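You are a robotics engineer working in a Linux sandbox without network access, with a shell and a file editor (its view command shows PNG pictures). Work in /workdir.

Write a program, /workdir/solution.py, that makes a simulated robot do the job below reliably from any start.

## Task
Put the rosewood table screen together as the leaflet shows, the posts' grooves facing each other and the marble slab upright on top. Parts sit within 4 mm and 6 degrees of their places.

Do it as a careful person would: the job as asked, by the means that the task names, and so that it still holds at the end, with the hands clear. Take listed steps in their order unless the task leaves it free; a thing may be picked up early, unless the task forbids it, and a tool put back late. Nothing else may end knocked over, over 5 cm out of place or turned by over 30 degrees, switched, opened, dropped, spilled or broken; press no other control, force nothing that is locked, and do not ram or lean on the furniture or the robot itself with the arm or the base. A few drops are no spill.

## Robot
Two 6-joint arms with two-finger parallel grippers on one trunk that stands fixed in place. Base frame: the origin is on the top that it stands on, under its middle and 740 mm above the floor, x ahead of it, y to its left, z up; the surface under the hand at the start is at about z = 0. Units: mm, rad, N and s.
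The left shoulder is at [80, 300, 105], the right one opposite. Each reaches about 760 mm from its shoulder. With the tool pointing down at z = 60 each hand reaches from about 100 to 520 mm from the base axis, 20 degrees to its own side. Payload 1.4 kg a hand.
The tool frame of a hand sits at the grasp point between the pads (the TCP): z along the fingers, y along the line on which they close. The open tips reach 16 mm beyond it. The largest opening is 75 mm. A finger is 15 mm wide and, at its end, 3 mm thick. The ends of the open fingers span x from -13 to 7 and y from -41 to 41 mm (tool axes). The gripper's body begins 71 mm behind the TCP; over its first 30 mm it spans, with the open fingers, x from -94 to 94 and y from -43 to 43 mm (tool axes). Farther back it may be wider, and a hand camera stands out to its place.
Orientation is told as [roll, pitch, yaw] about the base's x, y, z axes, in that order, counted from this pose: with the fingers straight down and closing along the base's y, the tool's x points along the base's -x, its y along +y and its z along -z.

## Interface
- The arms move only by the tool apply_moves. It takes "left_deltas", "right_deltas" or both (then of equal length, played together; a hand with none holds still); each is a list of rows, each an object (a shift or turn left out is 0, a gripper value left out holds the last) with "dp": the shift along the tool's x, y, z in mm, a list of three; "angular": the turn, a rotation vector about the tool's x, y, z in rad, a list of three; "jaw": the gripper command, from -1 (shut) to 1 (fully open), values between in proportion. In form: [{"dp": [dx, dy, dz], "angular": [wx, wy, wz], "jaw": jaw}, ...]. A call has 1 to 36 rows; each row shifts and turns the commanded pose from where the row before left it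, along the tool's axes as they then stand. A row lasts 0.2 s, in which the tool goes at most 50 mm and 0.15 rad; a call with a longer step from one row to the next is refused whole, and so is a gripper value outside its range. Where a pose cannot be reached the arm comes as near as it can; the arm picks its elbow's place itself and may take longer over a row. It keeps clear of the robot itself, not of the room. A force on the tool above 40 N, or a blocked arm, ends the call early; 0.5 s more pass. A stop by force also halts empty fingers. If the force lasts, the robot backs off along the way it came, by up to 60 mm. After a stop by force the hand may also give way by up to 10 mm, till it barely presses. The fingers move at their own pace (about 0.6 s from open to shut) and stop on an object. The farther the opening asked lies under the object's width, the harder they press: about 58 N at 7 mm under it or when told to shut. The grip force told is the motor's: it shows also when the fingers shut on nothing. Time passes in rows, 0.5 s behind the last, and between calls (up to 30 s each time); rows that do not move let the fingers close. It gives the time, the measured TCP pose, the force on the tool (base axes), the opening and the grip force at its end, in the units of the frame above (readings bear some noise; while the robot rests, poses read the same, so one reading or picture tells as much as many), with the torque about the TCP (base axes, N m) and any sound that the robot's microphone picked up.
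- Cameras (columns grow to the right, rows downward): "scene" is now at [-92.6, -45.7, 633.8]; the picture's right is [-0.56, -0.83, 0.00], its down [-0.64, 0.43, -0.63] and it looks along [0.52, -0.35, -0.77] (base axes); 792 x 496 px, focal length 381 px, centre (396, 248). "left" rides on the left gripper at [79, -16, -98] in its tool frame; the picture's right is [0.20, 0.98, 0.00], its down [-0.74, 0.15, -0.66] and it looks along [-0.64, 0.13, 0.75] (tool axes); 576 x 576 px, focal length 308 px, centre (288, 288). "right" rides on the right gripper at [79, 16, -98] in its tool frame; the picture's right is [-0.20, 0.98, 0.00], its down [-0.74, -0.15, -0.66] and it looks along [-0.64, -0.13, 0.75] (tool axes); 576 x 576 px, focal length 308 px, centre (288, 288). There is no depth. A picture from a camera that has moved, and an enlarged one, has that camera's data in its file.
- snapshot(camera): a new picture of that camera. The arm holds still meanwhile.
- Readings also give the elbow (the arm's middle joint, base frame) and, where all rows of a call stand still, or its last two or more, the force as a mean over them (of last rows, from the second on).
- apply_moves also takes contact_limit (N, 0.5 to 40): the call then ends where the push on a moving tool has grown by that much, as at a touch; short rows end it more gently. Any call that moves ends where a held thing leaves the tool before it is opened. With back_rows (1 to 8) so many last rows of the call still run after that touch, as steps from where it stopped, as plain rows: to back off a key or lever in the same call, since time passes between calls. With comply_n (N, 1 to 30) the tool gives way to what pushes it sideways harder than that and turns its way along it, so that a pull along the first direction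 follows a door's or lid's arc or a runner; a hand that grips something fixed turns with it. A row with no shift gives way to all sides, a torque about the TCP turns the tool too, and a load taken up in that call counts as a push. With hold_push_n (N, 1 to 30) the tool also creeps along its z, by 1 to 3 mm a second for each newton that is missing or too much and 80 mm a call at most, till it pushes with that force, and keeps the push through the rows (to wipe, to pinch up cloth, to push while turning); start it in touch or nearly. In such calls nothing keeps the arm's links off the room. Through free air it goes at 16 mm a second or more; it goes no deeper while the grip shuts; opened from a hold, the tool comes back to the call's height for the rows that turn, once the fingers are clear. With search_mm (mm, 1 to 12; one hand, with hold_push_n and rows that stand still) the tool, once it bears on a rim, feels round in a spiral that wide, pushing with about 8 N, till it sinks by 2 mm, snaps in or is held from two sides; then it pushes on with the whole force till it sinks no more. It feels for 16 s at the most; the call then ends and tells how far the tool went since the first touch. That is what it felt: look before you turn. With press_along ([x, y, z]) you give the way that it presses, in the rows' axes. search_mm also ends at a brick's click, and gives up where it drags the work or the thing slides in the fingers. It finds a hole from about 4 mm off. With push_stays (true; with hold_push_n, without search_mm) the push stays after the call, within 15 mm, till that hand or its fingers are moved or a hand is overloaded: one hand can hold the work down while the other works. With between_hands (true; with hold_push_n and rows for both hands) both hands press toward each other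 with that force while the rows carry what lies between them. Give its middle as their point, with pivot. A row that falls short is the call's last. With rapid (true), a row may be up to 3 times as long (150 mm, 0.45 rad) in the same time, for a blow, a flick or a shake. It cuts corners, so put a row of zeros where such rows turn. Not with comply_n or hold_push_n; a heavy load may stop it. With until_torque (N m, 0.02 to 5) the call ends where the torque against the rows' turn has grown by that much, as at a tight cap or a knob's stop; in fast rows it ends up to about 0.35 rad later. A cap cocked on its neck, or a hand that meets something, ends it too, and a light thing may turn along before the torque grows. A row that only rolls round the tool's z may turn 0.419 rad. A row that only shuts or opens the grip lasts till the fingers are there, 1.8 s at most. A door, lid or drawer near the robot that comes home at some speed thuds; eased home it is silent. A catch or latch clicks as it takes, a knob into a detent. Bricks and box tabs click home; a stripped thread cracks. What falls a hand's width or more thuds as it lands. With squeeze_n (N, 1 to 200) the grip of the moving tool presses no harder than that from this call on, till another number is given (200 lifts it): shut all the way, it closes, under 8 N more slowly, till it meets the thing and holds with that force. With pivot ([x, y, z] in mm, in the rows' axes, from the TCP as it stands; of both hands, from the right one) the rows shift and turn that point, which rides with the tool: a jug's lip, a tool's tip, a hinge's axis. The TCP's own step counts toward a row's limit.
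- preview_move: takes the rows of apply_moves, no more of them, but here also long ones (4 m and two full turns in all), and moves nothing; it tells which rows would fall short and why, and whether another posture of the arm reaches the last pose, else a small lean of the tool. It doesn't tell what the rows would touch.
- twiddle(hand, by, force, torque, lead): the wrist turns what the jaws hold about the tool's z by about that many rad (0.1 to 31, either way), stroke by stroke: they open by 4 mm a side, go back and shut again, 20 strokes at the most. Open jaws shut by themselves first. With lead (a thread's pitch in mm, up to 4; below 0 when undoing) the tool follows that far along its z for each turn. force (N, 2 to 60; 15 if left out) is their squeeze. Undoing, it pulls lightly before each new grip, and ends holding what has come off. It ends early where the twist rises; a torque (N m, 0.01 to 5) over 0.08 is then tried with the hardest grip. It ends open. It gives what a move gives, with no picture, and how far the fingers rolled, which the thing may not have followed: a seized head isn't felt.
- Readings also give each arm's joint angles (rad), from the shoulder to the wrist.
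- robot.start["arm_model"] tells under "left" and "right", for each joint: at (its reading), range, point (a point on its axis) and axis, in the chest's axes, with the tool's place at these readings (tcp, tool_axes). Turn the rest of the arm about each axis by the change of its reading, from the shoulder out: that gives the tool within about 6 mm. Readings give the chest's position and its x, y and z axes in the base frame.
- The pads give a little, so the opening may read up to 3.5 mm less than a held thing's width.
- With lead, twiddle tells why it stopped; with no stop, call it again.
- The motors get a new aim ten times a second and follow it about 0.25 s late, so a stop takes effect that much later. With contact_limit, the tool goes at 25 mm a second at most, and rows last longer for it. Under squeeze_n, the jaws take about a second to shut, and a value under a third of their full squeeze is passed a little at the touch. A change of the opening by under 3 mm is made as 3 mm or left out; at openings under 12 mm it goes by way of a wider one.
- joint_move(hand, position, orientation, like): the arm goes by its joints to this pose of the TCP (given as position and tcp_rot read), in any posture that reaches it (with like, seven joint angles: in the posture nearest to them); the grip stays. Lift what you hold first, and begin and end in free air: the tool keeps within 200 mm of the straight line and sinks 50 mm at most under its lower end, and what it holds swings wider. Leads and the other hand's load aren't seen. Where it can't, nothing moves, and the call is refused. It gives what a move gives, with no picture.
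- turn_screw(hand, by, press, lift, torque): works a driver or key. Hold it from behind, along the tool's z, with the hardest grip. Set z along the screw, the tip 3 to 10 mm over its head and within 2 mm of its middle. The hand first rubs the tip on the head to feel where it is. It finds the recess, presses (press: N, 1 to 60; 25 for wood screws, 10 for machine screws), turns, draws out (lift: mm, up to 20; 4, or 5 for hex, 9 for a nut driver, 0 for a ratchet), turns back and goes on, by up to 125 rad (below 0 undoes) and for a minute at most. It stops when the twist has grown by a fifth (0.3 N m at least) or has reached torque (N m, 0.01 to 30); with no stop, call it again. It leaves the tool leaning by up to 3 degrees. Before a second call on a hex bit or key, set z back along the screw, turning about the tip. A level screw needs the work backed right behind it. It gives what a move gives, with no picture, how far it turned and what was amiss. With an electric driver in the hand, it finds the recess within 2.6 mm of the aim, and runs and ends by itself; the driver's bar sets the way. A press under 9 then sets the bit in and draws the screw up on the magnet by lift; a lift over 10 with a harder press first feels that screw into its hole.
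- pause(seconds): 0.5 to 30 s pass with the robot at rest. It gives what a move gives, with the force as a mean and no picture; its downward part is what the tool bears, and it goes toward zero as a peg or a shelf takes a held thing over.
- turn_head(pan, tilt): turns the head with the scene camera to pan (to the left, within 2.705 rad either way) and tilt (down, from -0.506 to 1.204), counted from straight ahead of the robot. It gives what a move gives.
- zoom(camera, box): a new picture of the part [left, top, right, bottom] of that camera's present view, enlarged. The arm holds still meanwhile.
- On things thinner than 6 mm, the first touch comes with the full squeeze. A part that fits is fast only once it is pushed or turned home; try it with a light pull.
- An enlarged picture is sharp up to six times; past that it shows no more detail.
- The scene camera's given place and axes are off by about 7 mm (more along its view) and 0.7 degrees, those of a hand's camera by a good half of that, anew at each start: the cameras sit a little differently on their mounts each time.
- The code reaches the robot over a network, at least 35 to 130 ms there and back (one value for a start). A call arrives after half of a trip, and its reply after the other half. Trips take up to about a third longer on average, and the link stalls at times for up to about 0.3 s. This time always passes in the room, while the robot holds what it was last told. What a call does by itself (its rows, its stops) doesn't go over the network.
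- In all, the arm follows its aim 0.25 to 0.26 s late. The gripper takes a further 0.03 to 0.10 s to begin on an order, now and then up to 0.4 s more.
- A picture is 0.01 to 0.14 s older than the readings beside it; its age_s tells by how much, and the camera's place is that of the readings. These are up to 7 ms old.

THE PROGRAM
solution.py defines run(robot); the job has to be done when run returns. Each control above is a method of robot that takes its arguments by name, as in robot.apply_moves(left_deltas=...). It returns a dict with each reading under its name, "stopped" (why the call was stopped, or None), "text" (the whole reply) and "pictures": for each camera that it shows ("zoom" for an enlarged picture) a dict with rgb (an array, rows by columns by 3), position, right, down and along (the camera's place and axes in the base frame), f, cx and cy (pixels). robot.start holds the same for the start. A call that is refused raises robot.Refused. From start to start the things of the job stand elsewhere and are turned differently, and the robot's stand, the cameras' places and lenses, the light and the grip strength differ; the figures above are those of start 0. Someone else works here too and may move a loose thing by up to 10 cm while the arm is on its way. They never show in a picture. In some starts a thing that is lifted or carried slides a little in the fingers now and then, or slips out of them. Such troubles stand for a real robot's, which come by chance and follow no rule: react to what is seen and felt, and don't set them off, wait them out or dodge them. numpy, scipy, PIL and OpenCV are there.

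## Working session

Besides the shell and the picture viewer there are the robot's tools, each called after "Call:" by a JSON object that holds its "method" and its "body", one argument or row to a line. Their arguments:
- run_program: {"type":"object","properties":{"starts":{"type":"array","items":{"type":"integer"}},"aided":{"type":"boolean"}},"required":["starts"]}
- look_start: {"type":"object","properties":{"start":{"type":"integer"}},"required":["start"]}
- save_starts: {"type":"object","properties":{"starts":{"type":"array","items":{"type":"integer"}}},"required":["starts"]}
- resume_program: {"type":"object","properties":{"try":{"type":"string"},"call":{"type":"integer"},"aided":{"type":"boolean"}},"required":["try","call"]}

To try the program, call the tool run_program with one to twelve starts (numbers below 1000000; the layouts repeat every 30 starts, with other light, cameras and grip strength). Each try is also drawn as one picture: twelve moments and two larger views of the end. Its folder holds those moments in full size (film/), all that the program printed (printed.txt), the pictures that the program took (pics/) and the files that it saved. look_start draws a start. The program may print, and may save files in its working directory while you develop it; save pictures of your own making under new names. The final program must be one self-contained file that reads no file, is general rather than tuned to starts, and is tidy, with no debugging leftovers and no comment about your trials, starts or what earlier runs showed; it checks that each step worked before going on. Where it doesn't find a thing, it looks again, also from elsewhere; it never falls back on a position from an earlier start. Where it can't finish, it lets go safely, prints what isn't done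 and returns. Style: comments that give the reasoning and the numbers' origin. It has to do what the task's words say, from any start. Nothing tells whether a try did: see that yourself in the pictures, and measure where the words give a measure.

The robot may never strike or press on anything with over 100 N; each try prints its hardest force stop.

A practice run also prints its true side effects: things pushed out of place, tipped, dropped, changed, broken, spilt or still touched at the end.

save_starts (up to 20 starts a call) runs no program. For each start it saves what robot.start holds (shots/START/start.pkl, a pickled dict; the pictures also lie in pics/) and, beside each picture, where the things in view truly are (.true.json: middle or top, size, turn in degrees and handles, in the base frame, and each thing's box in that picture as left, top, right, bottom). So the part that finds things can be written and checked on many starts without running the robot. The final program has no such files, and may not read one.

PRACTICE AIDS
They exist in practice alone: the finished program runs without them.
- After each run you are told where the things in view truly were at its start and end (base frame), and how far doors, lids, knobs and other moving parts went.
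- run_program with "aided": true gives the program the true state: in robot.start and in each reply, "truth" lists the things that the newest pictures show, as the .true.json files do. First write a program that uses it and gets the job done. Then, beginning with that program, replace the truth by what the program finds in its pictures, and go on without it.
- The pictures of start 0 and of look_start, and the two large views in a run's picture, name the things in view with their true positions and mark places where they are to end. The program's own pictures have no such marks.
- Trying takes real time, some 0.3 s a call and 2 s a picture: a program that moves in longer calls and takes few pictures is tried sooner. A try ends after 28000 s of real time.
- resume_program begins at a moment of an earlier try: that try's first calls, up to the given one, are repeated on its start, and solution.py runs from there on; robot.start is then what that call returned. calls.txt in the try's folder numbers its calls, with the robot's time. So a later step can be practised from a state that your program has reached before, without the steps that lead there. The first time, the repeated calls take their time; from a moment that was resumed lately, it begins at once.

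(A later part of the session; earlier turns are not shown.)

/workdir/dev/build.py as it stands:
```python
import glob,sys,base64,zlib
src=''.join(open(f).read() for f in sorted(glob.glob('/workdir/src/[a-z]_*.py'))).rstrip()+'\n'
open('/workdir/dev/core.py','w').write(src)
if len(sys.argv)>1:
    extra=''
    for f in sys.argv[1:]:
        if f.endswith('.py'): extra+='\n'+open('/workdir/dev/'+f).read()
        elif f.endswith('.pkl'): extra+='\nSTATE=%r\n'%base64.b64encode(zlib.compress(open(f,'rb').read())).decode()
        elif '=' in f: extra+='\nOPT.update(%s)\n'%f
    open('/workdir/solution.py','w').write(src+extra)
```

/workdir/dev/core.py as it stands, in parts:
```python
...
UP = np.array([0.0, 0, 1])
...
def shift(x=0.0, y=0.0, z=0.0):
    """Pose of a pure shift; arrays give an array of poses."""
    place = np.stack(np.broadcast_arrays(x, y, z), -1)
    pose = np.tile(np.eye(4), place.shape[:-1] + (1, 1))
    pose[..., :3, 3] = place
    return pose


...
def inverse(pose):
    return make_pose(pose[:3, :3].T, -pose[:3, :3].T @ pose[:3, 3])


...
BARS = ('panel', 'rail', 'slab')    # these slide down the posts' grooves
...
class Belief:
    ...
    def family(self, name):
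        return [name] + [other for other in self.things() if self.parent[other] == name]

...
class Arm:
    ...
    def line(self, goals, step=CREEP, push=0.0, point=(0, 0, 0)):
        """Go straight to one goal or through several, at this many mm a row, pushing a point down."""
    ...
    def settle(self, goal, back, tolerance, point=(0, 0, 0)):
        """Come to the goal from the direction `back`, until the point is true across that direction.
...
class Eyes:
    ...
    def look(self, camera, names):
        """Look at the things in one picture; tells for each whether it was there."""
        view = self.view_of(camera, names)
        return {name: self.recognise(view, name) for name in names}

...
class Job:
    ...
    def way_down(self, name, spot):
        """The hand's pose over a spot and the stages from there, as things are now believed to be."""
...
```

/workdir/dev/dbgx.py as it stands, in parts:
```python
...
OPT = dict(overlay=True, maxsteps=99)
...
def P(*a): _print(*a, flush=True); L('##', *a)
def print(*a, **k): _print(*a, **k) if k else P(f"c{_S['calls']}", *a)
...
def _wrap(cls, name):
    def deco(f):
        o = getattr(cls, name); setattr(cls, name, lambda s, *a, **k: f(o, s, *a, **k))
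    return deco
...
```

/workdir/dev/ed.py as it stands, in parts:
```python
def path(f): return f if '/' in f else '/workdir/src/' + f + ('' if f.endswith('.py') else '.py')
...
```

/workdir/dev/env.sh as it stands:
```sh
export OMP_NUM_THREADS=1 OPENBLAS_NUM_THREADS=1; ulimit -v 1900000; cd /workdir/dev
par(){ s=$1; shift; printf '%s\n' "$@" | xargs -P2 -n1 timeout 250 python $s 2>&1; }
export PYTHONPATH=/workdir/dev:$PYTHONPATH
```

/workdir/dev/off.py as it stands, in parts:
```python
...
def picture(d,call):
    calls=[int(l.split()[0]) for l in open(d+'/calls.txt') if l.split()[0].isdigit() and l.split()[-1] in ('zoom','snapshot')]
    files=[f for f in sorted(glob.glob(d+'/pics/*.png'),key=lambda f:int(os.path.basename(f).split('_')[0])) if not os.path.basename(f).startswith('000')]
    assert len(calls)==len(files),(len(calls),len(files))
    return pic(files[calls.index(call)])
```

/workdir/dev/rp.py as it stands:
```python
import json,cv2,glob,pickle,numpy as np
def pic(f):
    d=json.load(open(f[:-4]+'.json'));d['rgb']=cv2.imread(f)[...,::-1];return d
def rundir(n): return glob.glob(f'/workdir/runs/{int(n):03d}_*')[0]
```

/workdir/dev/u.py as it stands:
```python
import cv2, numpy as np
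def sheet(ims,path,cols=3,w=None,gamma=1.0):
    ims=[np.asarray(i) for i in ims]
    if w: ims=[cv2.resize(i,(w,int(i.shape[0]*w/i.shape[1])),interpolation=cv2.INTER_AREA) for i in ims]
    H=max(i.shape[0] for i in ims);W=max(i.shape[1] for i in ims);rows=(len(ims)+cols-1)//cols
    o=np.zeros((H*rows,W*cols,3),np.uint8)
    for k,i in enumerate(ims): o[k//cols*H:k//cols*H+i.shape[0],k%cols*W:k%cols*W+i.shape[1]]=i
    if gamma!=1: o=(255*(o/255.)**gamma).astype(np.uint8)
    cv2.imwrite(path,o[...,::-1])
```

```bash
cd /workdir/dev; ./lg 41_start123 455 530 "fit |settled|tops" | cut -c1-200 | sed 's/, /,/g' | head -64
```

```text
[460] line to [306.8 -9.6 187.5] miss [-0.3 0.1 1.4] F [1.6 1.1 0.7] w 17.0
[460] TRUTH line post3[239,-11,82]t0y1 post6[395,-8,82]t0y-177 rail5[316,-9,173]t0y2 slab6[369,274,89]t0y-81 panel5[317,-9,47]t0y1 stand5[317,
[462] line to [307.7 -10.2 185.5] miss [0.7 -1. 0.7] F [1.9 3.4 0.5] w 17.0
[462] TRUTH line post3[239,-11,82]t0y1 post6[395,-8,82]t0y-177 rail5[317,-8,173]t3y1 slab6[369,274,89]t0y-81 panel5[317,-9,47]t0y1 stand5[317,
[463] line to [307.7 -10.2 185.5] miss [0.1 -1.2 -1.7] F [2.8 4.6 2.3] w 17.0
[463] TRUTH line post3[239,-11,82]t0y1 post6[395,-8,82]t0y-177 rail5[318,-9,174]t4y1 slab6[369,274,89]t0y-81 panel5[317,-9,47]t0y1 stand5[317,
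[464] line to [307.7 -10.2 185.5] miss [-1.2 1.2 0.1] F [0.8 2.6 2.2] w 17.0
[464] TRUTH line post3[239,-11,82]t0y1 post6[395,-8,82]t0y-177 rail5[318,-10,173]t4y1 slab6[369,274,89]t0y-81 panel5[317,-9,47]t0y1 stand5[317,
[465] line to [307.7 -10.2 185.5] miss [-0.6 1.3 -0.7] F [1.6 2.3 1.3] w 17.0
[465] TRUTH line post3[239,-11,82]t0y1 post6[395,-8,82]t0y-177 rail5[318,-10,174]t4y1 slab6[369,274,89]t0y-81 panel5[317,-9,47]t0y1 stand5[317,
[468] line to [308.5 -11. 184.7] miss [0.1 -0.1 0.1] F [2.6 2.8 0.5] w 17.0
[468] TRUTH line post3[239,-11,82]t0y1 post6[395,-8,82]t0y-177 rail5[319,-10,172]t4y2 slab6[369,274,89]t0y-81 panel5[317,-9,47]t0y1 stand5[317,
[469] line to [308.5 -11. 171.7] miss [-0. 0.8 -0.8] F [0.8 3.3 1.1] w 17.0
[469] TRUTH line post3[239,-12,82]t0y1 post6[395,-8,82]t0y-177 rail5[319,-10,161]t4y2 slab6[369,274,89]t0y-81 panel5[317,-10,47]t0y1 stand5[317
[470] line to [304. -11.1 162.7] miss [0.4 0.5 -0.4] F [1. 2.9 1.6] w 17.0
[470] TRUTH line post3[238,-12,82]t1y1 post6[395,-8,82]t0y-177 rail5[315,-11,151]t4y1 slab6[369,274,89]t0y-81 panel5[317,-10,47]t0y1 stand5[317
[471] line to [307.5 -11.1 154.9] miss [0.9 0.4 1.5] F [-1.2 -1. -2.6] w 17.0
[471] TRUTH line post3[239,-12,82]t0y1 post6[395,-8,82]t0y-178 rail5[316,-11,141]t1y2 slab6[369,274,89]t0y-81 panel5[317,-10,47]t0y1 stand5[317
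[472] line to [307.8 -10.4 140.6] miss [-0.2 0.5 -1.5] F [0.9 3.2 0.8] w 17.0
[472] TRUTH line post3[239,-12,82]t0y1 post6[395,-7,82]t0y-178 rail5[317,-10,130]t1y2 slab6[369,274,89]t0y-81 panel5[317,-10,47]t0y1 stand5[317
[473] line to [307.8 -10.4 126.4] miss [-1. 1.2 -1. ] F [1.3 1.9 1.4] w 17.0
[473] TRUTH line post3[239,-12,82]t1y1 post6[395,-7,82]t0y-178 rail5[318,-10,115]t1y2 slab6[369,274,89]t0y-81 panel5[317,-10,47]t0y1 stand5[317
[474] line to [307.8 -10.4 112.2] miss [-0.5 1. -1.1] F [0.7 0. 0.2] w 17.0
[474] TRUTH line post3[239,-12,82]t1y1 post6[395,-7,82]t0y-178 rail5[318,-10,101]t1y2 slab6[369,274,89]t0y-81 panel5[317,-10,47]t0y2 stand5[317
[475] line to [307.8 -10.4 98. ] miss [0.7 -0. -0. ] F [-0.1 -0.2 0.9] w 17.0
[475] TRUTH line post3[239,-12,82]t1y1 post6[395,-7,82]t0y-178 rail5[317,-10,86]t0y2 slab6[369,274,89]t0y-81 panel5[317,-10,47]t0y2 stand5[317,
[476] line to [307.8 -10.4 83.8] miss [0.4 -0.4 -3. ] F [1.8 1.7 4.9] w 17.0
[476] TRUTH line post3[239,-12,82]t0y1 post6[395,-6,82]t1y-178 rail5[318,-9,75]t1y2 slab6[369,274,89]t0y-81 panel5[317,-10,47]t0y2 stand5[317,
[477] line to [307.4 -10.1 86.8] miss [-0.1 0.5 -0.5] F [0.6 1. -1.2] w 17.0
[477] TRUTH line post3[239,-13,82]t1y1 post6[395,-7,82]t1y-178 rail5[317,-10,74]t0y2 slab6[369,274,89]t0y-81 panel5[317,-10,47]t0y2 stand5[317,
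[478] jaw 34 -> 34.0
[478] TRUTH jaw post3[239,-12,82]t0y1 post6[395,-7,82]t0y-179 rail5[317,-10,74]t0y2 slab6[369,274,89]t0y-81 panel5[317,-10,47]t0y2 stand5[317,
[479] line to [307.4 -10.1 106.8] miss [-0.3 0.9 1.3] F [-1.1 0.9 -1.1] w 34.0
[479] TRUTH line post3[239,-12,82]t0y1 post6[395,-7,82]t0y-179 rail5[317,-10,74]t0y2 slab6[369,274,89]t0y-81 panel5[317,-10,47]t0y2 stand5[317,
[480] line to [307.4 -10.1 126.8] miss [-0.1 0.2 1.3] F [-0.6 -0.2 -0.7] w 34.0
[480] TRUTH line post3[239,-12,82]t0y1 post6[395,-7,82]t0y-179 rail5[317,-10,74]t0y2 slab6[369,274,89]t0y-81 panel5[317,-10,47]t0y2 stand5[317,
[481] ## c481 498s plan(0s) slab:r -> slab tilt 70 drop 0
[482] jaw 30 -> 29.9
[482] TRUTH jaw post3[239,-12,82]t0y1 post6[395,-7,82]t0y-179 rail5[317,-10,74]t0y2 slab6[369,274,89]t0y-81 panel5[317,-10,47]t0y2 stand5[317,
[487] line to [373. 250.7 175.4] miss [-0.9 1.5 0.4] F [5. 5.1 1.8] w 29.9
[489] line to [373. 250.8 165.4] miss [-0.8 2. -0.7] F [5.3 5.2 1.5] w 29.9
[490] line to [373. 250.8 165.4] miss [0.9 -0.3 2.2] F [4.3 3.3 1.4] w 29.9
[491] line to [373. 250.8 153.4] miss [1.7 -1.2 -0.6] F [3.9 2.3 -0.4] w 29.9
[492] line to [373. 250.8 153.4] miss [1. -1.6 -0.7] F [4.3 5.4 1.8] w 29.9
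[493] jaw 0.0 -> 13.8
[493] TRUTH jaw post3[239,-12,82]t0y1 post6[395,-7,82]t0y-179 rail5[317,-10,74]t0y2 slab6[368,274,89]t0y-81 panel5[317,-10,47]t0y2 stand5[317,
[494] line to [371.8 252.1 179.8] miss [-0.9 -2.5 3.2] F [-0.3 -0.5 -2.9] w 13.8
[495] line to [371.8 252.1 195.8] miss [-1.1 -3. -0.6] F [-2.8 -3.7 -3.9] w 13.8
[503] line to [296.1 -10.2 315.1] miss [0.4 -1.4 -2.4] F [0.6 3.2 -0.8] w 13.8
[503] TRUTH line post3[239,-12,82]t0y1 rail5[317,-10,74]t0y2 slab5[318,-7,252]t0y-179 panel5[317,-10,47]t0y2 stand5[317,-10,14]t0y-179
[506] line to [288.8 -10.7 312. ] miss [-0.9 -1.5 -0.8] F [-0.5 2. 0.3] w 13.8
[506] TRUTH line post3[239,-12,82]t0y1 rail5[317,-10,74]t0y2 slab5[315,-7,249]t4y-179 panel5[317,-10,47]t0y2 stand5[317,-10,14]t0y-179
[507] line to [288.8 -10.7 312. ] miss [0.1 0.6 -0.7] F [0.4 0.8 -0.8] w 13.8
[507] TRUTH line post3[239,-12,82]t0y1 rail5[317,-10,74]t0y2 slab5[314,-10,249]t4y-179 panel5[317,-10,47]t0y2 stand5[317,-10,14]t0y-179
[511] line to [288.8 -10.6 312. ] miss [0.3 -0.2 -0.6] F [-0.2 2.7 -1.1] w 13.8
[511] TRUTH line post3[239,-12,82]t0y1 rail5[317,-10,74]t0y2 slab5[314,-9,249]t4y-179 panel5[317,-10,47]t0y2 stand5[317,-10,14]t0y-179
[512] line to [288.8 -10.6 299. ] miss [0.5 1.6 0.4] F [-0.1 2.5 -1.3] w 13.8
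[512] TRUTH line post3[239,-11,82]t0y1 rail5[317,-9,74]t0y2 slab5[314,-10,235]t4y-179 panel5[317,-9,47]t0y2 stand5[317,-10,14]t0y-179
[513] line to [284.4 -10.7 290. ] miss [0.2 0.3 0.2] F [-0.8 0.6 -3.1] w 13.8
[513] TRUTH line post3[238,-11,82]t1y1 rail5[317,-9,74]t0y1 slab5[310,-9,226]t3y-179 panel5[317,-9,47]t0y2 stand5[317,-10,14]t0y-179
[514] line to [295.6 -10.5 283.1] miss [-0.2 1. 1.3] F [-0.5 -1.7 -4.3] w 13.8
[514] TRUTH line post3[239,-11,82]t0y1 post6[395,-8,82]t0y-179 rail5[317,-9,74]t0y1 slab5[316,-9,217]t0y-179 panel5[317,-9,47]t0y2 stand5[317,
[515] line to [296. -10.4 269.3] miss [-1.7 0.7 -0.1] F [-1.2 2. -1.4] w 13.8
[515] TRUTH line post3[239,-11,82]t0y1 post6[396,-7,82]t1y-179 rail5[317,-9,74]t0y1 slab5[319,-9,204]t0y-179 panel5[317,-9,47]t0y2 stand5[317,
```

```bash
cd /workdir/src; cat e_vision.py
```

```text
# ---------------------------------------------------------------------------------------------
# Seeing: fitting edge models to pictures, and searching pictures by colour
# ---------------------------------------------------------------------------------------------

Edges = namedtuple('Edges', 'points ways weights siblings air')
Fit = namedtuple('Fit', 'pose information support shown edges')
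MODEL_ERROR = 0.2      # mm by which one edge of a model may be off, all along it
HALO = 0.2             # mm by which blur and rounded corners widen or narrow a whole outline
PIXEL_ERROR = 0.4      # scatter of a single sample of an edge


def camera_pose(picture):
    axes = np.array([picture['right'], picture['down'], picture['along']], float).T
    return make_pose(Rotation.from_matrix(axes).as_matrix(), picture['position'])


class View:
    """One picture, taken by the camera that is this node of the belief.

    A whole picture is mostly grey table and wall; an enlarged one is told what grey looks like.
    """

    def __init__(self, camera, picture, grey=None):
        self.camera, self.rgb = camera, picture['rgb'].astype(np.float32)
        self.grey = np.maximum(np.median(self.rgb[::4, ::4], (0, 1)), 1) if grey is None else grey
        self.focal = picture['f']
        self.middle = np.array([picture['cx'], picture['cy']]) - 0.5    # pixel centres are whole
        self.size = np.array(self.rgb.shape[1::-1])
        red, green, blue = np.moveaxis(self.rgb, 2, 0)
        # Rosewood in glare is as bright as the table, so colour differences count as edges too.
        channels = np.dstack([(red + green + blue) / 3, 1.2 * (red - green), 0.8 * (green - blue)])
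        self.channels = cv2.GaussianBlur(channels, (0, 0), 0.8)

    def project(self, points):
        """Pixels of points given in the camera's frame."""
        return self.middle + self.focal * points[..., :2] / np.maximum(points[..., 2:], 1.0)

    def covers(self, points, border=4):
        pixels = self.project(points)
        return ((pixels > border) & (pixels < self.size - 1 - border)).all(-1) & (points[..., 2] > 20)

    def normals(self, pose, edges):
        """Pixels of the edge samples, the edges' unit normals there, and pixels per mm."""
        points = apply(pose, edges.points)
        pixels = self.project(points)
        along = unit(self.project(apply(pose, edges.points + 0.2 * edges.ways)) - pixels)
        return pixels, along[:, ::-1] * [-1, 1], self.focal / np.maximum(points[:, 2], 1.0)

    def motion(self, pose, points):
        """Sideways motion of the points, in mm as the camera sees it, for each twist of the pose."""
        seen = apply(pose, points)
        across = (np.eye(3)[:2] - (seen[:, :2] / seen[:, 2:])[..., None] * np.eye(3)[2]) @ pose[:3, :3]
        return np.concatenate([across, np.cross(points[:, None], across)], 2)

    def nearest_edges(self, pixels, normals, reach):
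        """The clearest edge within about `reach` pixels along each normal: pixel, clarity 0..1."""
        offsets = np.arange(-np.ceil(2.5 * reach + 1), np.ceil(2.5 * reach + 1) + 0.1, 0.5)
        profile = 0
        for beside in (-2.0, 0.0, 2.0):
            line = (pixels + beside * normals[:, ::-1] * [-1, 1])[:, None]
            line = (line + offsets[:, None] * normals[:, None]).astype(np.float32)
            profile = profile + cv2.remap(self.channels, line, None, cv2.INTER_LINEAR,
                                          borderMode=cv2.BORDER_REPLICATE) / 3
        slope = np.linalg.norm(profile[:, 4:] - profile[:, :-4], axis=2) / 2
        before, at, after, offsets = slope[:, :-2], slope[:, 1:-1], slope[:, 2:], offsets[3:-3]
        peaks = np.where((at > after) & (at >= before), at, 0)
        best = np.arange(len(at)), (np.sqrt(peaks) * np.exp(-0.5 * (offsets / reach) ** 2)).argmax(1)
        bend = np.minimum(before[best] - 2 * at[best] + after[best], -1e-6)
        offset = offsets[best[1]] + np.clip(0.25 * (before[best] - after[best]) / bend, -0.25, 0.25)
        # A slope of 2.5 grey levels a pixel stands well out of the cameras' grain.
        return pixels + offset[:, None] * normals, peaks[best] ** 2 / (peaks[best] ** 2 + 2.5 ** 2)

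    def colour(self, name):
        """How much each pixel looks like a material, from its ratios to the picture's grey."""
        logs = np.log((cv2.GaussianBlur(self.rgb, (0, 0), 0.8) / self.grey + 0.08) / 1.08)
        red, yellow = logs[..., 0] - logs[..., 1], logs[..., :2].mean(2) - logs[..., 2]

        def ramp(value, low, high):
            return np.clip((value - low) / (high - low), 0, 1)

        # The grey table stays within 0.05 of 0; rosewood has red >= 0.1 even in glare and less
        # yellow than red; the pale woods have about twice as much yellow as red.
        if name == 'rosewood':
            return ramp(red, 0.03, 0.11) * ramp(1.3 * red - yellow, -0.08, 0.0)
        if name == 'boxwood':
            return ramp(yellow, 0.12, 0.25) * ramp(yellow - 1.4 * red, 0.0, 0.08)
        return ramp(logs.mean(2) + 2 * np.clip(yellow, 0, 0.15), 0.0, 1.1) * ramp(-yellow, -0.3, -0.2)    # paper


def edge_maps(channels, factor, border):
    """Soft maps of a picture's edges in eight directions, shrunk by a factor and given a border."""
    small = cv2.resize(channels, None, fx=factor, fy=factor, interpolation=cv2.INTER_AREA)
    small = cv2.GaussianBlur(small, (0, 0), 0.9)
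    across, down = cv2.Sobel(small, -1, 1, 0) / 8, cv2.Sobel(small, -1, 0, 1) / 8
    slopes = [np.linalg.norm(across * np.cos(a) + down * np.sin(a), axis=2)
              for a in np.arange(8, dtype=np.float32) * np.float32(np.pi / 8)]
    return [np.pad(np.tanh(np.maximum(slopes[k] - 0.5 * slopes[k - 4], 0) / 3), border) for k in range(8)]


def map_of(normals):
    """Which of the eight maps has the edges with these normals."""
    return np.round(np.arctan2(normals[:, 1], normals[:, 0]) / (np.pi / 8)).astype(int) % 8


def visible_edges(view, members, pose, others):
    """The edge samples that should show, and the share of the model's own that this is.

    `members` are shapes with their poses in one rigid frame, whose pose before the camera is
    `pose`; `others` are bodies with their poses before the camera, and a margin for each.
    """
    parts, total = [], 0
    for shape, place in members:
        shown, air = shape.seen_from(inverse(pose @ place)[:3, 3])
        total += shown.sum()
        seen = apply(pose @ place, shape.points)
        shown &= view.covers(seen)
        seen -= 0.5 * unit(seen)
        mates = [(body, pose @ at, 0.0) for body, at in members if at is not place]
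        for body, at, margin in mates + others:
            back = inverse(at)
            shown[shown] = ~body.hides(back[:3, 3], apply(back, seen[shown]), margin)
        parts.append((apply(place, shape.points[shown]), shape.ways[shown] @ place[:3, :3].T,
                      np.where(air[shown], 1.0, 0.5), shape.siblings[shown], air[shown]))
    edges = Edges(*map(np.concatenate, zip(*parts)))
    return edges, len(edges.points) / max(total, 1)


def likely_poses(view, edges, pose, cov, count=3):
    """Poses, among those that the covariance allows, whose edges lie on edges of the picture.

    Mostly the model is just shifted in the picture, so every shift is tried; the changes of its
    look are covered by random draws.
    """
    edges = Edges(*(field[::len(edges.points) // 130 + 1] for field in edges))
    motion = view.motion(pose, edges.points)
    common = motion.mean(0)
    scale = np.median(view.normals(pose, edges)[2])
    shifts = common @ cov @ common.T + 0.5 * np.eye(2)
    warp = np.sqrt(np.einsum('nik,kl,nil->', motion - common, cov, motion - common) / len(motion))
    factor = min(1.0, 1.6 / scale, 22 / (scale * np.sqrt(np.trace(shifts))))
    reach = int(2.8 * np.sqrt(shifts.diagonal().max()) * scale * factor) + 1
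    maps = edge_maps(view.channels, factor, reach)
    steps = np.arange(-reach, reach + 1) / (scale * factor)
    steps = np.dstack(np.meshgrid(steps, steps))
    unlikely = 0.006 * np.einsum('yxi,ij,yxj->yx', steps, np.linalg.inv(shifts), steps)
    follow = cov @ common.T @ np.linalg.inv(shifts)    # the likeliest twist for a shift
    random = np.random.default_rng(0)
    draws = random.multivariate_normal(np.zeros(6), 1.5 * cov, int(np.clip(10 * warp ** 2, 1, 90)))
    draws[0] = 0
    found = []
    for draw in draws - draws @ (follow @ common).T:
        pixels, normals, _ = view.normals(pose @ twist(draw), edges)
        score = np.zeros(unlikely.shape, np.float32)
        for (x, y), k, weight in zip(((pixels + 0.5) * factor).astype(int), map_of(normals), edges.weights):
            patch = maps[k][y:y + 2 * reach + 1, x:x + 2 * reach + 1]
            if x >= 0 and y >= 0 and patch.shape == score.shape:
                score += patch if weight == 1 else weight * patch
        score = score / edges.weights.sum() - unlikely
        for _ in range(2):
            y, x = np.unravel_index(score.argmax(), score.shape)
            found.append((score[y, x], motion @ draw + steps[y, x]))
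            score[max(y - 2, 0):y + 3, max(x - 2, 0):x + 3] = -1
    chosen = []
    for _, moved in sorted(found, key=lambda item: -item[0]):
        if len(chosen) < count and all(np.linalg.norm(moved - other, axis=1).mean() > 1.5 for other in chosen):
            chosen.append(moved)
    rates = motion.reshape(-1, 6)
    solve = np.linalg.solve(np.eye(6) + cov @ rates.T @ rates / 10, cov @ rates.T / 10)
    return [pose @ twist(solve @ moved.ravel()) for moved in chosen]


def refine(view, edges, pose, expected, cov, reaches):
    """Pull the model onto the nearest edges, which are sought within ever fewer mm.

    The halo is fitted as a seventh unknown, or a thin part's width would pass for its distance.
    """
    prior, halo = np.linalg.inv(np.pad(cov, (0, 1)) + np.diag([0] * 6 + [HALO ** 2])), 0.0
    for reach in reaches:
        pixels, normals, scale = view.normals(pose, edges)
        reach = max(reach * np.median(scale), 0.9)
        targets, clarity = view.nearest_edges(pixels, normals, reach)
        # The samples of one edge share its model error, so together they count as two.
        variance = (PIXEL_ERROR / scale) ** 2 + MODEL_ERROR ** 2 * np.maximum(edges.siblings / 2, 1)
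        for _ in range(3):
            miss = ((targets - view.project(apply(pose, edges.points))) * normals).sum(1) - halo * edges.air * scale
            agree = edges.weights * clarity / (1 + (miss / reach) ** 2) ** 2
            rates = np.c_[np.einsum('ni,nik->nk', normals, view.motion(pose, edges.points)), edges.air]
            weighted = rates.T * (agree / variance)
            information = weighted @ rates
            pull = weighted @ (miss / scale) + prior @ np.r_[untwist(inverse(pose) @ expected), -halo]
            step = np.linalg.solve(information + prior, pull)
            pose, halo = pose @ twist(step[:6]), halo + step[6]
    information -= np.outer(information[6], information[6]) / (information + prior)[6, 6]
    return pose, information[:6, :6], agree.sum() / edges.weights.sum()


def fit_model(view, members, expected, cov, others):
    """Fit the members, as one rigid body, near their expected pose; None if too little shows."""
    cov = cov + spread(0.05, 0.02)
    edges, _ = visible_edges(view, members, expected, others)
    if len(edges.points) < 20:
        return None
    motion = view.motion(expected, edges.points)
    doubt = np.sqrt(np.einsum('nik,kl,nil->', motion, cov, motion) / len(motion))
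    starts = [expected] + (likely_poses(view, edges, expected, cov) if doubt > 0.8 else [])

    def merit(result):
        off = untwist(inverse(expected) @ result[0])
        return result[2] - 0.003 * off @ np.linalg.solve(cov, off)

    pose = max((refine(view, edges, start, expected, cov, (min(doubt, 1.6), 1.0, 0.6))
                for start in starts), key=merit)[0]
    edges, shown = visible_edges(view, members, pose, others)
    if len(edges.points) < 20:
        return None
    return Fit(*refine(view, edges, pose, expected, cov, (0.6, 0.45, 0.4)), shown, edges)


def agreement(view, pose, edges, reach=0.6):
    """How clearly the picture has an edge within about so many mm of each sample, from 0 to 1."""
    pixels, normals, scale = view.normals(pose, edges)
    reach = max(reach * np.median(scale), 0.9)
    targets, clarity = view.nearest_edges(pixels, normals, reach)
    return clarity / (1 + (((targets - pixels) * normals).sum(1) / reach) ** 2) ** 2


def slide_of(view, shape, pose):
    """How far a tall thing has slid down along its long edges, which leaves only its ends to tell."""
    def evidence(slide):
        slid = pose @ shift(z=-slide)
        edges, _ = visible_edges(view, [(shape, np.eye(4))], slid, [])
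        ends = Edges(*(field[np.abs(edges.ways[:, 1]) > 0.9] for field in edges))
        return (agreement(view, slid, ends, 1.2) - 0.3).sum() if len(ends.points) else 0.0

    found = {slide: evidence(slide) for slide in np.arange(0, 24.0)}
    slide = max(found, key=found.get)
    return slide if slide > 1 and found[slide] > max(found[0] + 1.5, 0.8) else 0.0


def outdoes(view, fit, other):
    """Whether a fit explains the picture clearly better than another of the same model.

    Short of a great gain, only the edges that the two put in different places have a say: along
    the line of sight a pose can stray by several millimetres and gain 0.1 on all the rest.
    """
    pixels, normals, scale = view.normals(fit.pose, fit.edges)
    apart = np.abs(((view.normals(other.pose, fit.edges)[0] - pixels) * normals).sum(1)) > 0.8 * scale
    gains = agreement(view, fit.pose, fit.edges) - agreement(view, other.pose, fit.edges) - 0.1
    gain = (fit.edges.weights * gains)[apart].sum()
    return fit.support > other.support + (0.0 if gain > 2.5 else 0.16)


def probes(kind, rest):
    """Points that have the thing's colour, and pairs of points of which at least one has not."""
    random = np.random.default_rng(0)
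    if kind == 'leaflet':
        # The blank margin of its face, and the air beside it.
        face = turn(X, -np.arctan2(*LEAFLET_TOP))
        height = np.hypot(*LEAFLET_TOP)
        rim = [(x, 0, z, 0, 0, sign) for x in np.linspace(-190, 190, 9) for z, sign in ((0, -1), (height, 1))]
        rim += [(210 * sign, 0, z, sign, 0, 0) for z in np.linspace(20, height - 20, 9) for sign in (-1, 1)]
        rim = random.permutation(np.array(rim))
        outside = apply(face, rim[:, :3] + 10 * rim[:, 3:])
        return apply(face, rim[:, :3] - 8 * rim[:, 3:]), outside, outside
    shape = SHAPES[kind]
    corners = apply(rest, shape.corners)
    cloud = random.uniform(corners.min(0) - [12, 12, 0], corners.max(0) + [12, 12, 0], (6000, 3))
    own = apply(inverse(rest), cloud)
    inside = cloud[shape.holds(own, -2.5)][:36]
    skin = apply(rest, shape.skin)
    away = np.linalg.norm(cloud[:1500, None, :2] - skin[::3, :2], axis=2).min(1)
    ring = cloud[:1500][(away > 7) & (away < 11)] * [1, 1, 0]
    # As many at the ends as along the sides, or the table's wooden rim would pass for a post.
    bearings = np.arctan2(*(ring[:, :2] / np.abs(ring[:, :2]).max(0)).T)
    ring = ring[np.cos(bearings - np.arange(36)[:, None] * 137.5 * DEG).argmax(1)]
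    # Seen at a slant the thing covers the table behind it, but not the air above that spot.
    return inside, ring, ring + [0, 0, corners[:, 2].max()]


def silhouettes(view, eye, bodies, grow):
    """Mask of the pixels that these bodies (with poses in the base frame) cover."""
    mask = np.zeros(view.rgb.shape[:2], np.uint8)
    for body, pose in bodies:
        for solid in body.solids:
            seen = apply(inverse(eye) @ pose, solid)
            if (seen[:, 2] > 20).sum() >= 3:
                outline = cv2.convexHull(view.project(seen[seen[:, 2] > 20]).astype(np.int32))
                cv2.fillConvexPoly(mask, outline, 1)
                cv2.polylines(mask, [outline], True, 1, 2 * grow + 1)
    return mask > 0


def colour_match(view, shape, pose, others):
    """How well a thing's colour fills its outline and ends there: 1 at best, 0 by chance.

    The poses of the thing and of the other bodies are in the camera's frame.
    """
    looks, free = view.colour(shape.colour), ~silhouettes(view, np.eye(4), others, 2)
    own, wider = (silhouettes(view, np.eye(4), [(shape, pose)], int(grow * view.focal / pose[2, 3])) for grow in (0, 6))
    inside, beside = looks[own & free], looks[wider & ~own & free]
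    return (inside.sum() + 1) / (inside.size + 1) - beside.sum() / (beside.size + 1)


def lookup(view, eye, image, points, default):
    """The image's values at points of the base frame; the default outside the picture."""
    seen = apply(inverse(eye), points)
    x, y = np.moveaxis(np.clip(view.project(seen) + 0.5, 0, view.size - 1).astype(int), -1, 0)
    return np.where(view.covers(seen, 0), image[y, x], default)


def search(view, eye, covered, kind, rest):
    """Places on the table where the colours fit the thing lying as `rest`: (score, pose), best first.

    Pixels that are `covered` by something known count neither for nor against it.
    """
    unknown = 0.3
    looks = np.where(covered, unknown, view.colour(SHAPES[kind].colour))
    inside, low, high = probes(kind, rest)
    # Cell and angle are such that a probe moves by less than its distance from the outline.
    cell = {'leaflet': 10, 'holder': 6}.get(kind, 4)
    yaws = np.arange(0, 2 * np.pi, 1.4 * cell / SHAPES[kind].radius)
    spots = np.mgrid[-50:680:cell, -690:690:cell, 0:1].reshape(3, -1).T.astype(float)
    anchor = inside[np.linalg.norm(inside[:, :2], axis=1).argmin()] * [1, 1, 0]
    spots = spots[lookup(view, eye, looks, spots + [0, 0, inside[:, 2].min() + 4], 0) > 0.45]
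    spots, turns = spots.repeat(len(yaws), 0), np.tile(np.arange(len(yaws)), len(spots))
    turned = [apply(turn(Z, yaws), points - anchor) for points in (inside, low, high)]
    for count, keep in ((4, 30000), (12, 3000), (36, 300)):
        on, near, above = (lookup(view, eye, looks, spots[:, None] + points[turns, :count], unknown)
                           for points in turned)
        score = on.mean(1) - np.minimum(near, above).mean(1)
        best = np.argsort(-score)[:keep]
        spots, turns, score = spots[best], turns[best], score[best]
    found = []
    for spot, k, value in zip(spots, turns, score):
        pose = shift(*spot) @ turn(Z, yaws[k]) @ shift(*-anchor) @ rest
        centre = pose[:3] @ [*SHAPES[kind].centre, 1]
        if all(np.linalg.norm(centre - other) > 0.35 * SHAPES[kind].radius for _, _, other in found):
            found.append((value, pose, centre))
    return [(value, pose) for value, pose, _ in found]
```

```bash
cd /workdir/src; cat d_belief.py; cd ../dev; cat off.py
```

```text
# ---------------------------------------------------------------------------------------------
# What is believed: where things are, and how the robot's readings err
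# ---------------------------------------------------------------------------------------------

# A joint's true angle is its reading plus these terms.  Each row gives the spread, in degrees,
# for the six joints; the sizes come from fitting the terms to many views of a thing at rest.
JOINT_TERMS = DEG * np.array([
    [0.6, 0.6, 0.8, 2.2, 1.8, 1.8],           # a fixed offset
    [0.0, 0.05, 0.08, 0.3, 0.3, 0.3],         # bending, per N m of the weight's torque
    [0.0, 0.15, 0.0, 0.15, 0.15, 0.1],        # play, taken up on the side of that torque
    [0.07, 0.05, 0.05, 0.07, 0.07, 0.15],     # play, taken up by the last motion
    [0.1, 0.1, 0.15, 0.25, 0.2, 0.15],        # per rad away from the working posture
    [0.1, 0.07, 0.09, 0.15, 0.12, 0.15]])     # the rest, which holds only near one posture
USUAL_BENDING = DEG * np.array([0, 0.04, 0.14, 0.45, 0, 0])
WORKING_POSTURE = np.array([0, 0.3, 1.6, 0.8, 0, 0])
REST_RANGE = 0.6       # rad of joint motion over which that rest is forgotten
# Rough weights in N: (link, weight, place in the link's frame).
LINK_WEIGHTS = ((1, 13.7, (0, 0, 132)), (2, 9.8, (122, 0, 30)), (3, 4.4, (0, 0, -74)),
                (4, 3.9, (0, 0, -30)), (6, 5.9, (-39, 0, -81)))
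NO_LOAD = (0.0, (0, 0, 0))    # weight of a held thing, and its place in the tool frame


def spread(shifts, degrees):
    """Covariance of a twist from standard deviations along and about the axes."""
    return np.diag(np.r_[np.ones(3) * shifts, np.ones(3) * degrees * DEG] ** 2)


def on_table(name, pose, millimetres, degrees):
    """Covariance, in its own frame, of a thing that can only shift and turn on the table."""
    into = adjoint(make_pose(pose[:3, :3].T, shape_of(name).centre))
    return into @ spread([millimetres, millimetres, 0.1], np.array([0.05, 0.05, degrees])) @ into.T


class Belief:
    """An error-state Kalman filter over a tree of frames.

    Cameras and things are nodes with a pose relative to a parent: the base (None), a hand, the
    head, the holder or the stand.  A hand's pose follows from its arm's base, the joint readings
    and the error terms above.  One fit of a thing in a picture corrects everything on the way between the two.
    """

    def __init__(self):
        self.cov = np.zeros((0, 0))
        self.slots, self.parent, self.local = {}, {}, {}
        self.terms, self.joints, self.lag, self.opening, self.load = {}, {}, {}, {}, {}
        for side in SIDES:
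            self.reset(side, np.diag(JOINT_TERMS.ravel() ** 2))
            self.terms[side] = np.zeros(JOINT_TERMS.shape)
            self.terms[side][1] = USUAL_BENDING
            self.lag[side], self.load[side] = np.zeros(6), NO_LOAD
            # An arm's base was found up to 17 mm and 1 degree from where the readings have it.
            self.put(f'{side} base', None, NOMINAL[side].base, spread([12, 12, 5], np.array([0.4, 0.8, 0.2])))

    def reset(self, name, cov):
        """Forget how the name's error was tied to the others, and give it this covariance."""
        if name not in self.slots:
            self.slots[name] = slice(len(self.cov), len(self.cov) + len(cov))
            self.cov = np.pad(self.cov, (0, len(cov)))
        slot = self.slots[name]
        self.cov[slot], self.cov[:, slot] = 0, 0
        self.cov[slot, slot] = cov

    def put(self, name, parent, pose, cov):
        self.parent[name], self.local[name] = parent, pose
        self.reset(name, cov)

    def hand_over(self, name, side, grasp):
        """Tie a thing to the hand that has gripped it: the pads centre it and square it up."""
        pose, rates = self.relative(side, name)
        free, slot = np.diag([1, 0, 1, 0, 1, 0]), self.slots[name]
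        self.parent[name], self.local[name] = side, twist(free @ untwist(pose @ grasp)) @ inverse(grasp)
        rates = adjoint(grasp) @ free @ adjoint(pose) @ rates
        self.cov[slot] = rates @ self.cov
        self.cov[:, slot] = self.cov @ rates.T
        self.loosen(name, adjoint(grasp) @ spread(0.4, np.array([1.0, 0.6, 1.0])) @ adjoint(grasp).T)

    def drop(self, name):
        for member in self.family(name):
            del self.parent[member], self.local[member]

    def loosen(self, name, cov):
        self.cov[self.slots[name], self.slots[name]] += cov

    def things(self):
        return [name for name in self.parent if kind_of(name) in SHAPES]

    def family(self, name):
        return [name] + [other for other in self.things() if self.parent[other] == name]

    def scene(self):
        """Poses in the base frame of all things that are not in a hand."""
        return {name: self.pose(name) for name in self.things() if self.parent[name] not in SIDES}

    def read_arm(self, side, joints, aimed, opening):
        """Take in new readings of an arm, and the joint angles that it was aimed at."""
        moved = np.linalg.norm(joints - self.joints.get(side, joints))
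        keep = np.exp(-moved / REST_RANGE)
        rest = slice(self.slots[side].stop - 6, self.slots[side].stop)
        self.terms[side][-1] *= keep
        self.cov[rest] *= keep
        self.cov[:, rest] *= keep
        self.cov[rest, rest] += (1 - keep ** 2) * np.diag(JOINT_TERMS[-1] ** 2)
        self.joints[side], self.opening[side] = joints, opening
        self.lag[side] = np.tanh(np.nan_to_num(aimed - joints) / 0.004)

    def torques(self, side, q):
        """N m with which the weights turn each joint at these readings."""
        links, torque = NOMINAL[side].links(q), np.zeros(6)
        for link, weight, place in (*LINK_WEIGHTS, (6, *self.load[side])):
            point = links[link][:3] @ [*place, 1]
            for joint in range(min(link + 1, 6)):
                arm, axis = point - links[joint][:3, 3], links[joint][:3, JOINT_AXES[joint]]
                torque[joint] += weight * (arm[0] * axis[1] - arm[1] * axis[0]) / 1000
        return torque

    def factors(self, side, q):
        """What each error term is multiplied by at these joint readings."""
        torque = self.torques(side, q)
        return np.array([np.ones(6), torque, np.tanh(torque / 0.04), self.lag[side],
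                         q - WORKING_POSTURE, np.ones(6)])

    def linkage(self, side, near=WORKING_POSTURE):
        """The arm's true kinematics near a posture."""
        return Linkage(side, self.local[f'{side} base'], (self.terms[side] * self.factors(side, near)).sum(0))

    def frame(self, name):
        """Pose in the base frame, and its twist there for each error of the state."""
        if name is None:
            return np.eye(4), np.zeros((6, len(self.cov)))
        if name in SIDES:
            q, rates = self.joints[name], self.frame(f'{name} base')[1]
            factors, links = self.factors(name, q), self.linkage(name, q).links(q)
            axes = np.array([adjoint(link)[:, 3 + axis] for link, axis in zip(links, JOINT_AXES)]).T
            rates[:, self.slots[name]] = np.hstack([axes * row for row in factors])
            return links[-1], rates
        pose, rates = self.frame(self.parent[name])
        pose = pose @ self.local[name]
        rates[:, self.slots[name]] = adjoint(pose)
        return pose, rates

    def pose(self, name):
        if name is None:
            return np.eye(4)
        if name in SIDES:
            return self.linkage(name, self.joints[name]).tool(self.joints[name])
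        return self.pose(self.parent[name]) @ self.local[name]

    def relative(self, observer, name):
        """The name's pose as seen from the observer, and its own-frame twist for each error."""
        (near, near_rates), (far, far_rates) = self.frame(observer), self.frame(name)
        return inverse(near) @ far, adjoint(inverse(far)) @ (far_rates - near_rates)

    def doubt(self, observer, name):
        """Covariance of that relative pose."""
        rates = self.relative(observer, name)[1]
        return rates @ self.cov @ rates.T

    def observe(self, observer, name, measured, information):
        """Iterated Kalman update with a measured relative pose and its information matrix."""
        applied = np.zeros(len(self.cov))
        for _ in range(3):
            pose, rates = self.relative(observer, name)
            linked = self.cov @ rates.T
            gain = linked @ np.linalg.solve(np.eye(6) + information @ rates @ linked, information)
            step = gain @ (untwist(inverse(pose) @ measured) + rates @ applied) - applied
            applied += step
            for node in self.parent:
                self.local[node] = self.local[node] @ twist(step[self.slots[node]])
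            for side in SIDES:
                self.terms[side] += step[self.slots[side]].reshape(JOINT_TERMS.shape)
        self.cov -= gain @ linked.T
        self.cov = (self.cov + self.cov.T) / 2

    def bodies(self):
        """Name, body and pose of everything that can stand in a camera's way."""
        found = [(name, shape_of(name), self.pose(name)) for name in self.things()]
        for side in SIDES:
            q = self.joints[side]
            found += [(side, *piece) for piece in self.linkage(side, q).bodies(q, self.opening[side])]
        return found + [('trunk', *piece) for piece in self.fixed_bodies()]

    def fixed_bodies(self):
        return [(TRUNK, np.eye(4))] + [(TURRET, self.local[f'{side} base']) for side in SIDES]


import os,pickle,glob,json,sys
os.chdir('/tmp')
exec(open('/workdir/dev/core.py').read()+open('/workdir/dev/dbg.py').read())
os.chdir('/workdir/dev')
from rp import pic
pr=_print; overlay=_overlay
from u import sheet
def state(run,c):
    d=glob.glob(f'/workdir/runs/0*{run}')[0]
    return d,_restore(pickle.load(open(f'{d}/state_{c}.pkl','rb')),None)
def show(idx=None,cols=4): sheet([cv2.imdecode(o,1)[...,::-1] for o in (_OV if idx is None else [_OV[i] for i in idx])],'/tmp/a.png',cols=cols)
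def picture(d,call):
    calls=[int(l.split()[0]) for l in open(d+'/calls.txt') if l.split()[0].isdigit() and l.split()[-1] in ('zoom','snapshot')]
    files=[f for f in sorted(glob.glob(d+'/pics/*.png'),key=lambda f:int(os.path.basename(f).split('_')[0])) if not os.path.basename(f).startswith('000')]
    assert len(calls)==len(files),(len(calls),len(files))
    return pic(files[calls.index(call)])
```

```bash
cd /workdir/dev; . ./env.sh; cat > x4.py <<'EOF'

def _tr(arm):
    got = {}
    for cam in ('scene', arm.side):
        t = arm.robot.r.snapshot(camera=cam)['truth']
        for it in t['things'] if isinstance(t, dict) else t:
            if 'post' in it['name'] or 'stand' in it['name']:
                m = np.array(it['centre']); got[it['name'][-4:] + str(np.round(m[:2] / 60))] = (m, it.get('tilt'))
        ps = [v for k, v in sorted(got.items()) if k.startswith('post')]
        if len(ps) == 2: return f'span {np.linalg.norm(ps[0][0] - ps[1][0]):.0f} t{ps[0][1]}/{ps[1][1]}'
    return '?'
_lower = Job.lower
@_wrap(Job, 'lower')
def _(o, s, arm, stages):
    name = s.belief.family(arm.side)[1]
    if name not in BARS: return o(s, arm, stages)
    spot = _S['spot']; held = s.belief.local[name]
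    for dx, dy in OPT['errs']:
        near = np.sign(inverse(held)[0, 0])
        s.belief.local[name] = held @ shift(dx * near, dy, 0)
        over, st = s.way_down(name, spot)
        arm.settle(over, UP, 1.0, st[0].point); c = _S['calls']
        o(s, arm, st[:3]); a = _tr(arm); n = _S['calls'] - c
        base = st[2].way[-1]; across = (base @ s.belief.local[name])[:3, 1]
        ys = np.r_[np.arange(1.5, 4.6, 1.5), np.arange(3, -4.6, -1.5), np.arange(-3, 0.1, 1.5)]
        arm.line([shift(*y * across + [0, 0, -0.6 * k]) @ base for k, y in enumerate(ys)])
        P('err', dx, dy, 'calls', n, 'before', a, 'after', _tr(arm))
        arm.line([shift(z=22) @ base, shift(z=8) @ over], 5.0)
        s.belief.local[name] = held
        s.eyes.look(arm.side, [name, 'stand'])
    raise SystemError('done')
@_wrap(Job, 'put')
def _(o, s, move, spot):
    _S['spot'] = spot; return o(s, move, spot)
EOF
cat dbg.py x4.py > dbgx.py; python build.py dbgx.py "errs=[(0,0),(1,2),(1,-2),(2,2),(2,-2),(2,3),(2,-3),(3,4),(3,-4),(1.5,1.2),(1.5,-1.2),(3,5.5),(3,-5.5),(0,3),(0,-3)]" ../runs/040_start123/state_438.pkl
```

```text
(no output)
```

Call:
{"method": "resume_program", "body": {
  "try": "040_start123",
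  "call": 438,
  "aided": true
}}

```text
start 123: the program ran to its end; ended at 1157 s after 216 calls; force stops 0; side effects: screen rail is still touched; picture: runs/042_start123/film.png
truly, at the start (base frame, mm): screen stand middle [277.0, 34.0, 14.0], turned -122.0 degrees; grooved post middle [159.0, -185.0, 9.0], turned 122.0 degrees; grooved post middle [256.0, -196.0, 9.0], turned 91.0 degrees; carved bracket middle [266.0, 318.0, 46.0], turned -171.0 degrees; carved bracket middle [272.0, 278.0, 46.0], turned -171.0 degrees; carved bracket middle [279.0, 239.0, 46.0], turned -171.0 degrees; carved bracket middle [285.0, 200.0, 46.0], turned -171.0 degrees; carved panel middle [323.0, 266.0, 25.0], turned -81.0 degrees; cross rail middle [348.0, -186.0, 8.0], turned 62.0 degrees; marble slab middle [368.0, 274.0, 89.0], turned -81.0 degrees; slotted holder middle [319.0, 266.0, 11.0], turned -81.0 degrees; small block middle [338.0, 460.0, 11.0], turned -76.0 degrees; small block middle [188.0, 489.0, 11.0], turned -102.0 degrees; leaflet middle [545.0, 31.0, 133.0], turned -82.0 degrees; small block middle [256.0, 557.0, 11.0], turned -87.0 degrees; large cap block middle [363.0, 610.0, 18.0], turned -82.0 degrees
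truly, at the end (base frame, mm): screen stand middle [315.0, -10.0, 14.0], turned -178.0 degrees; grooved post middle [237.0, -12.0, 82.0], turned 2.0 degrees; grooved post middle [393.0, -7.0, 82.0], turned -177.0 degrees; carved bracket middle [239.0, -42.0, 53.0], turned -88.0 degrees; carved bracket middle [394.0, -36.0, 53.0], turned -88.0 degrees; carved bracket middle [392.0, 22.0, 53.0], turned 92.0 degrees; carved bracket middle [237.0, 17.0, 53.0], turned 92.0 degrees; carved panel middle [315.0, -10.0, 47.0], turned 2.0 degrees; cross rail middle [315.0, -13.0, 180.0], turned 2.0 degrees; marble slab middle [369.0, 274.0, 89.0], turned -81.0 degrees; leaflet middle [545.0, 31.0, 133.0], turned -82.0 degrees; small block middle [256.0, 489.0, 11.0], turned -99.0 degrees; small block middle [188.0, 489.0, 11.0], turned -102.0 degrees; small block middle [338.0, 460.0, 11.0], turned -76.0 degrees; slotted holder middle [319.0, 267.0, 11.0], turned -81.0 degrees; small block middle [256.0, 557.0, 11.0], turned -87.0 degrees
err 0 0 calls 3 before span 158 t1/1 after span 157 t0/0
err 1 2 calls 3 before span 156 t0/1 after span 156 t1/1
err 1 -2 calls 3 before span 158 t1/0 after span 157 t1/0
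err 2 2 calls 6 before span 157 t1/0 after span 156 t1/1
err 2 -2 calls 4 before span 158 t0/2 after span 156 t0/0
err 2 3 calls 6 before span 158 t1/1 after span 157 t1/1
err 2 -3 calls 8 before span 156 t1/0 after span 157 t0/1
err 3 4 calls 13 before span 158 t2/2 after span 158 t1/2
err 3 -4 calls 7 before span 157 t0/1 after span 160 t0/4
err 1.5 1.2 calls 3 before span 156 t1/1 after span 156 t0/0
err 1.5 -1.2 calls 3 before span 156 t0/0 after span 156 t0/0
err 3 5.5 calls 7 before span 157 t1/1 after span 159 t0/4
err 3 -5.5 calls 7 before span 158 t1/1 after span 160 t0/3
err 0 3 calls 11 before span 159 t3/1 after span 158 t2/2
err 0 -3 calls 3 before span 158 t1/1 after span 156 t0/0
EXC SystemError('done')
rlr********************************
end calls 624 pics 23 real 506s sim 1157s
```

```bash
cd /workdir/dev; . ./env.sh; cat > /tmp/v.py <<'EOF'
import sys; sys.path.insert(0,'/workdir/dev')
from off import *
d=glob.glob('/workdir/runs/040_start123')[0]
ims=[]
for c in (464,478,493,528):
    p=picture(d,c); im=(255*(p['rgb']/255)**0.55).astype(np.uint8); print(c,im.shape,file=sys.stderr)
    ims.append(im)
a=[cv2.resize(ims[0],(700,700)),cv2.resize(ims[1],(700,700))]
b=[cv2.resize(im[:,250:550],None,fx=2.33,fy=2.33,interpolation=cv2.INTER_CUBIC)[:1150,:700] for im in ims[2:]]
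b=[np.pad(x,((0,1150-x.shape[0]),(0,700-x.shape[1]),(0,0))) for x in b]
cv2.imwrite('/tmp/a.png',np.vstack([np.hstack(a),np.hstack(b)])[...,::-1])
EOF
python /tmp/v.py
```

```text
464 (576, 576, 3)
478 (576, 576, 3)
493 (496, 792, 3)
528 (496, 792, 3)
```

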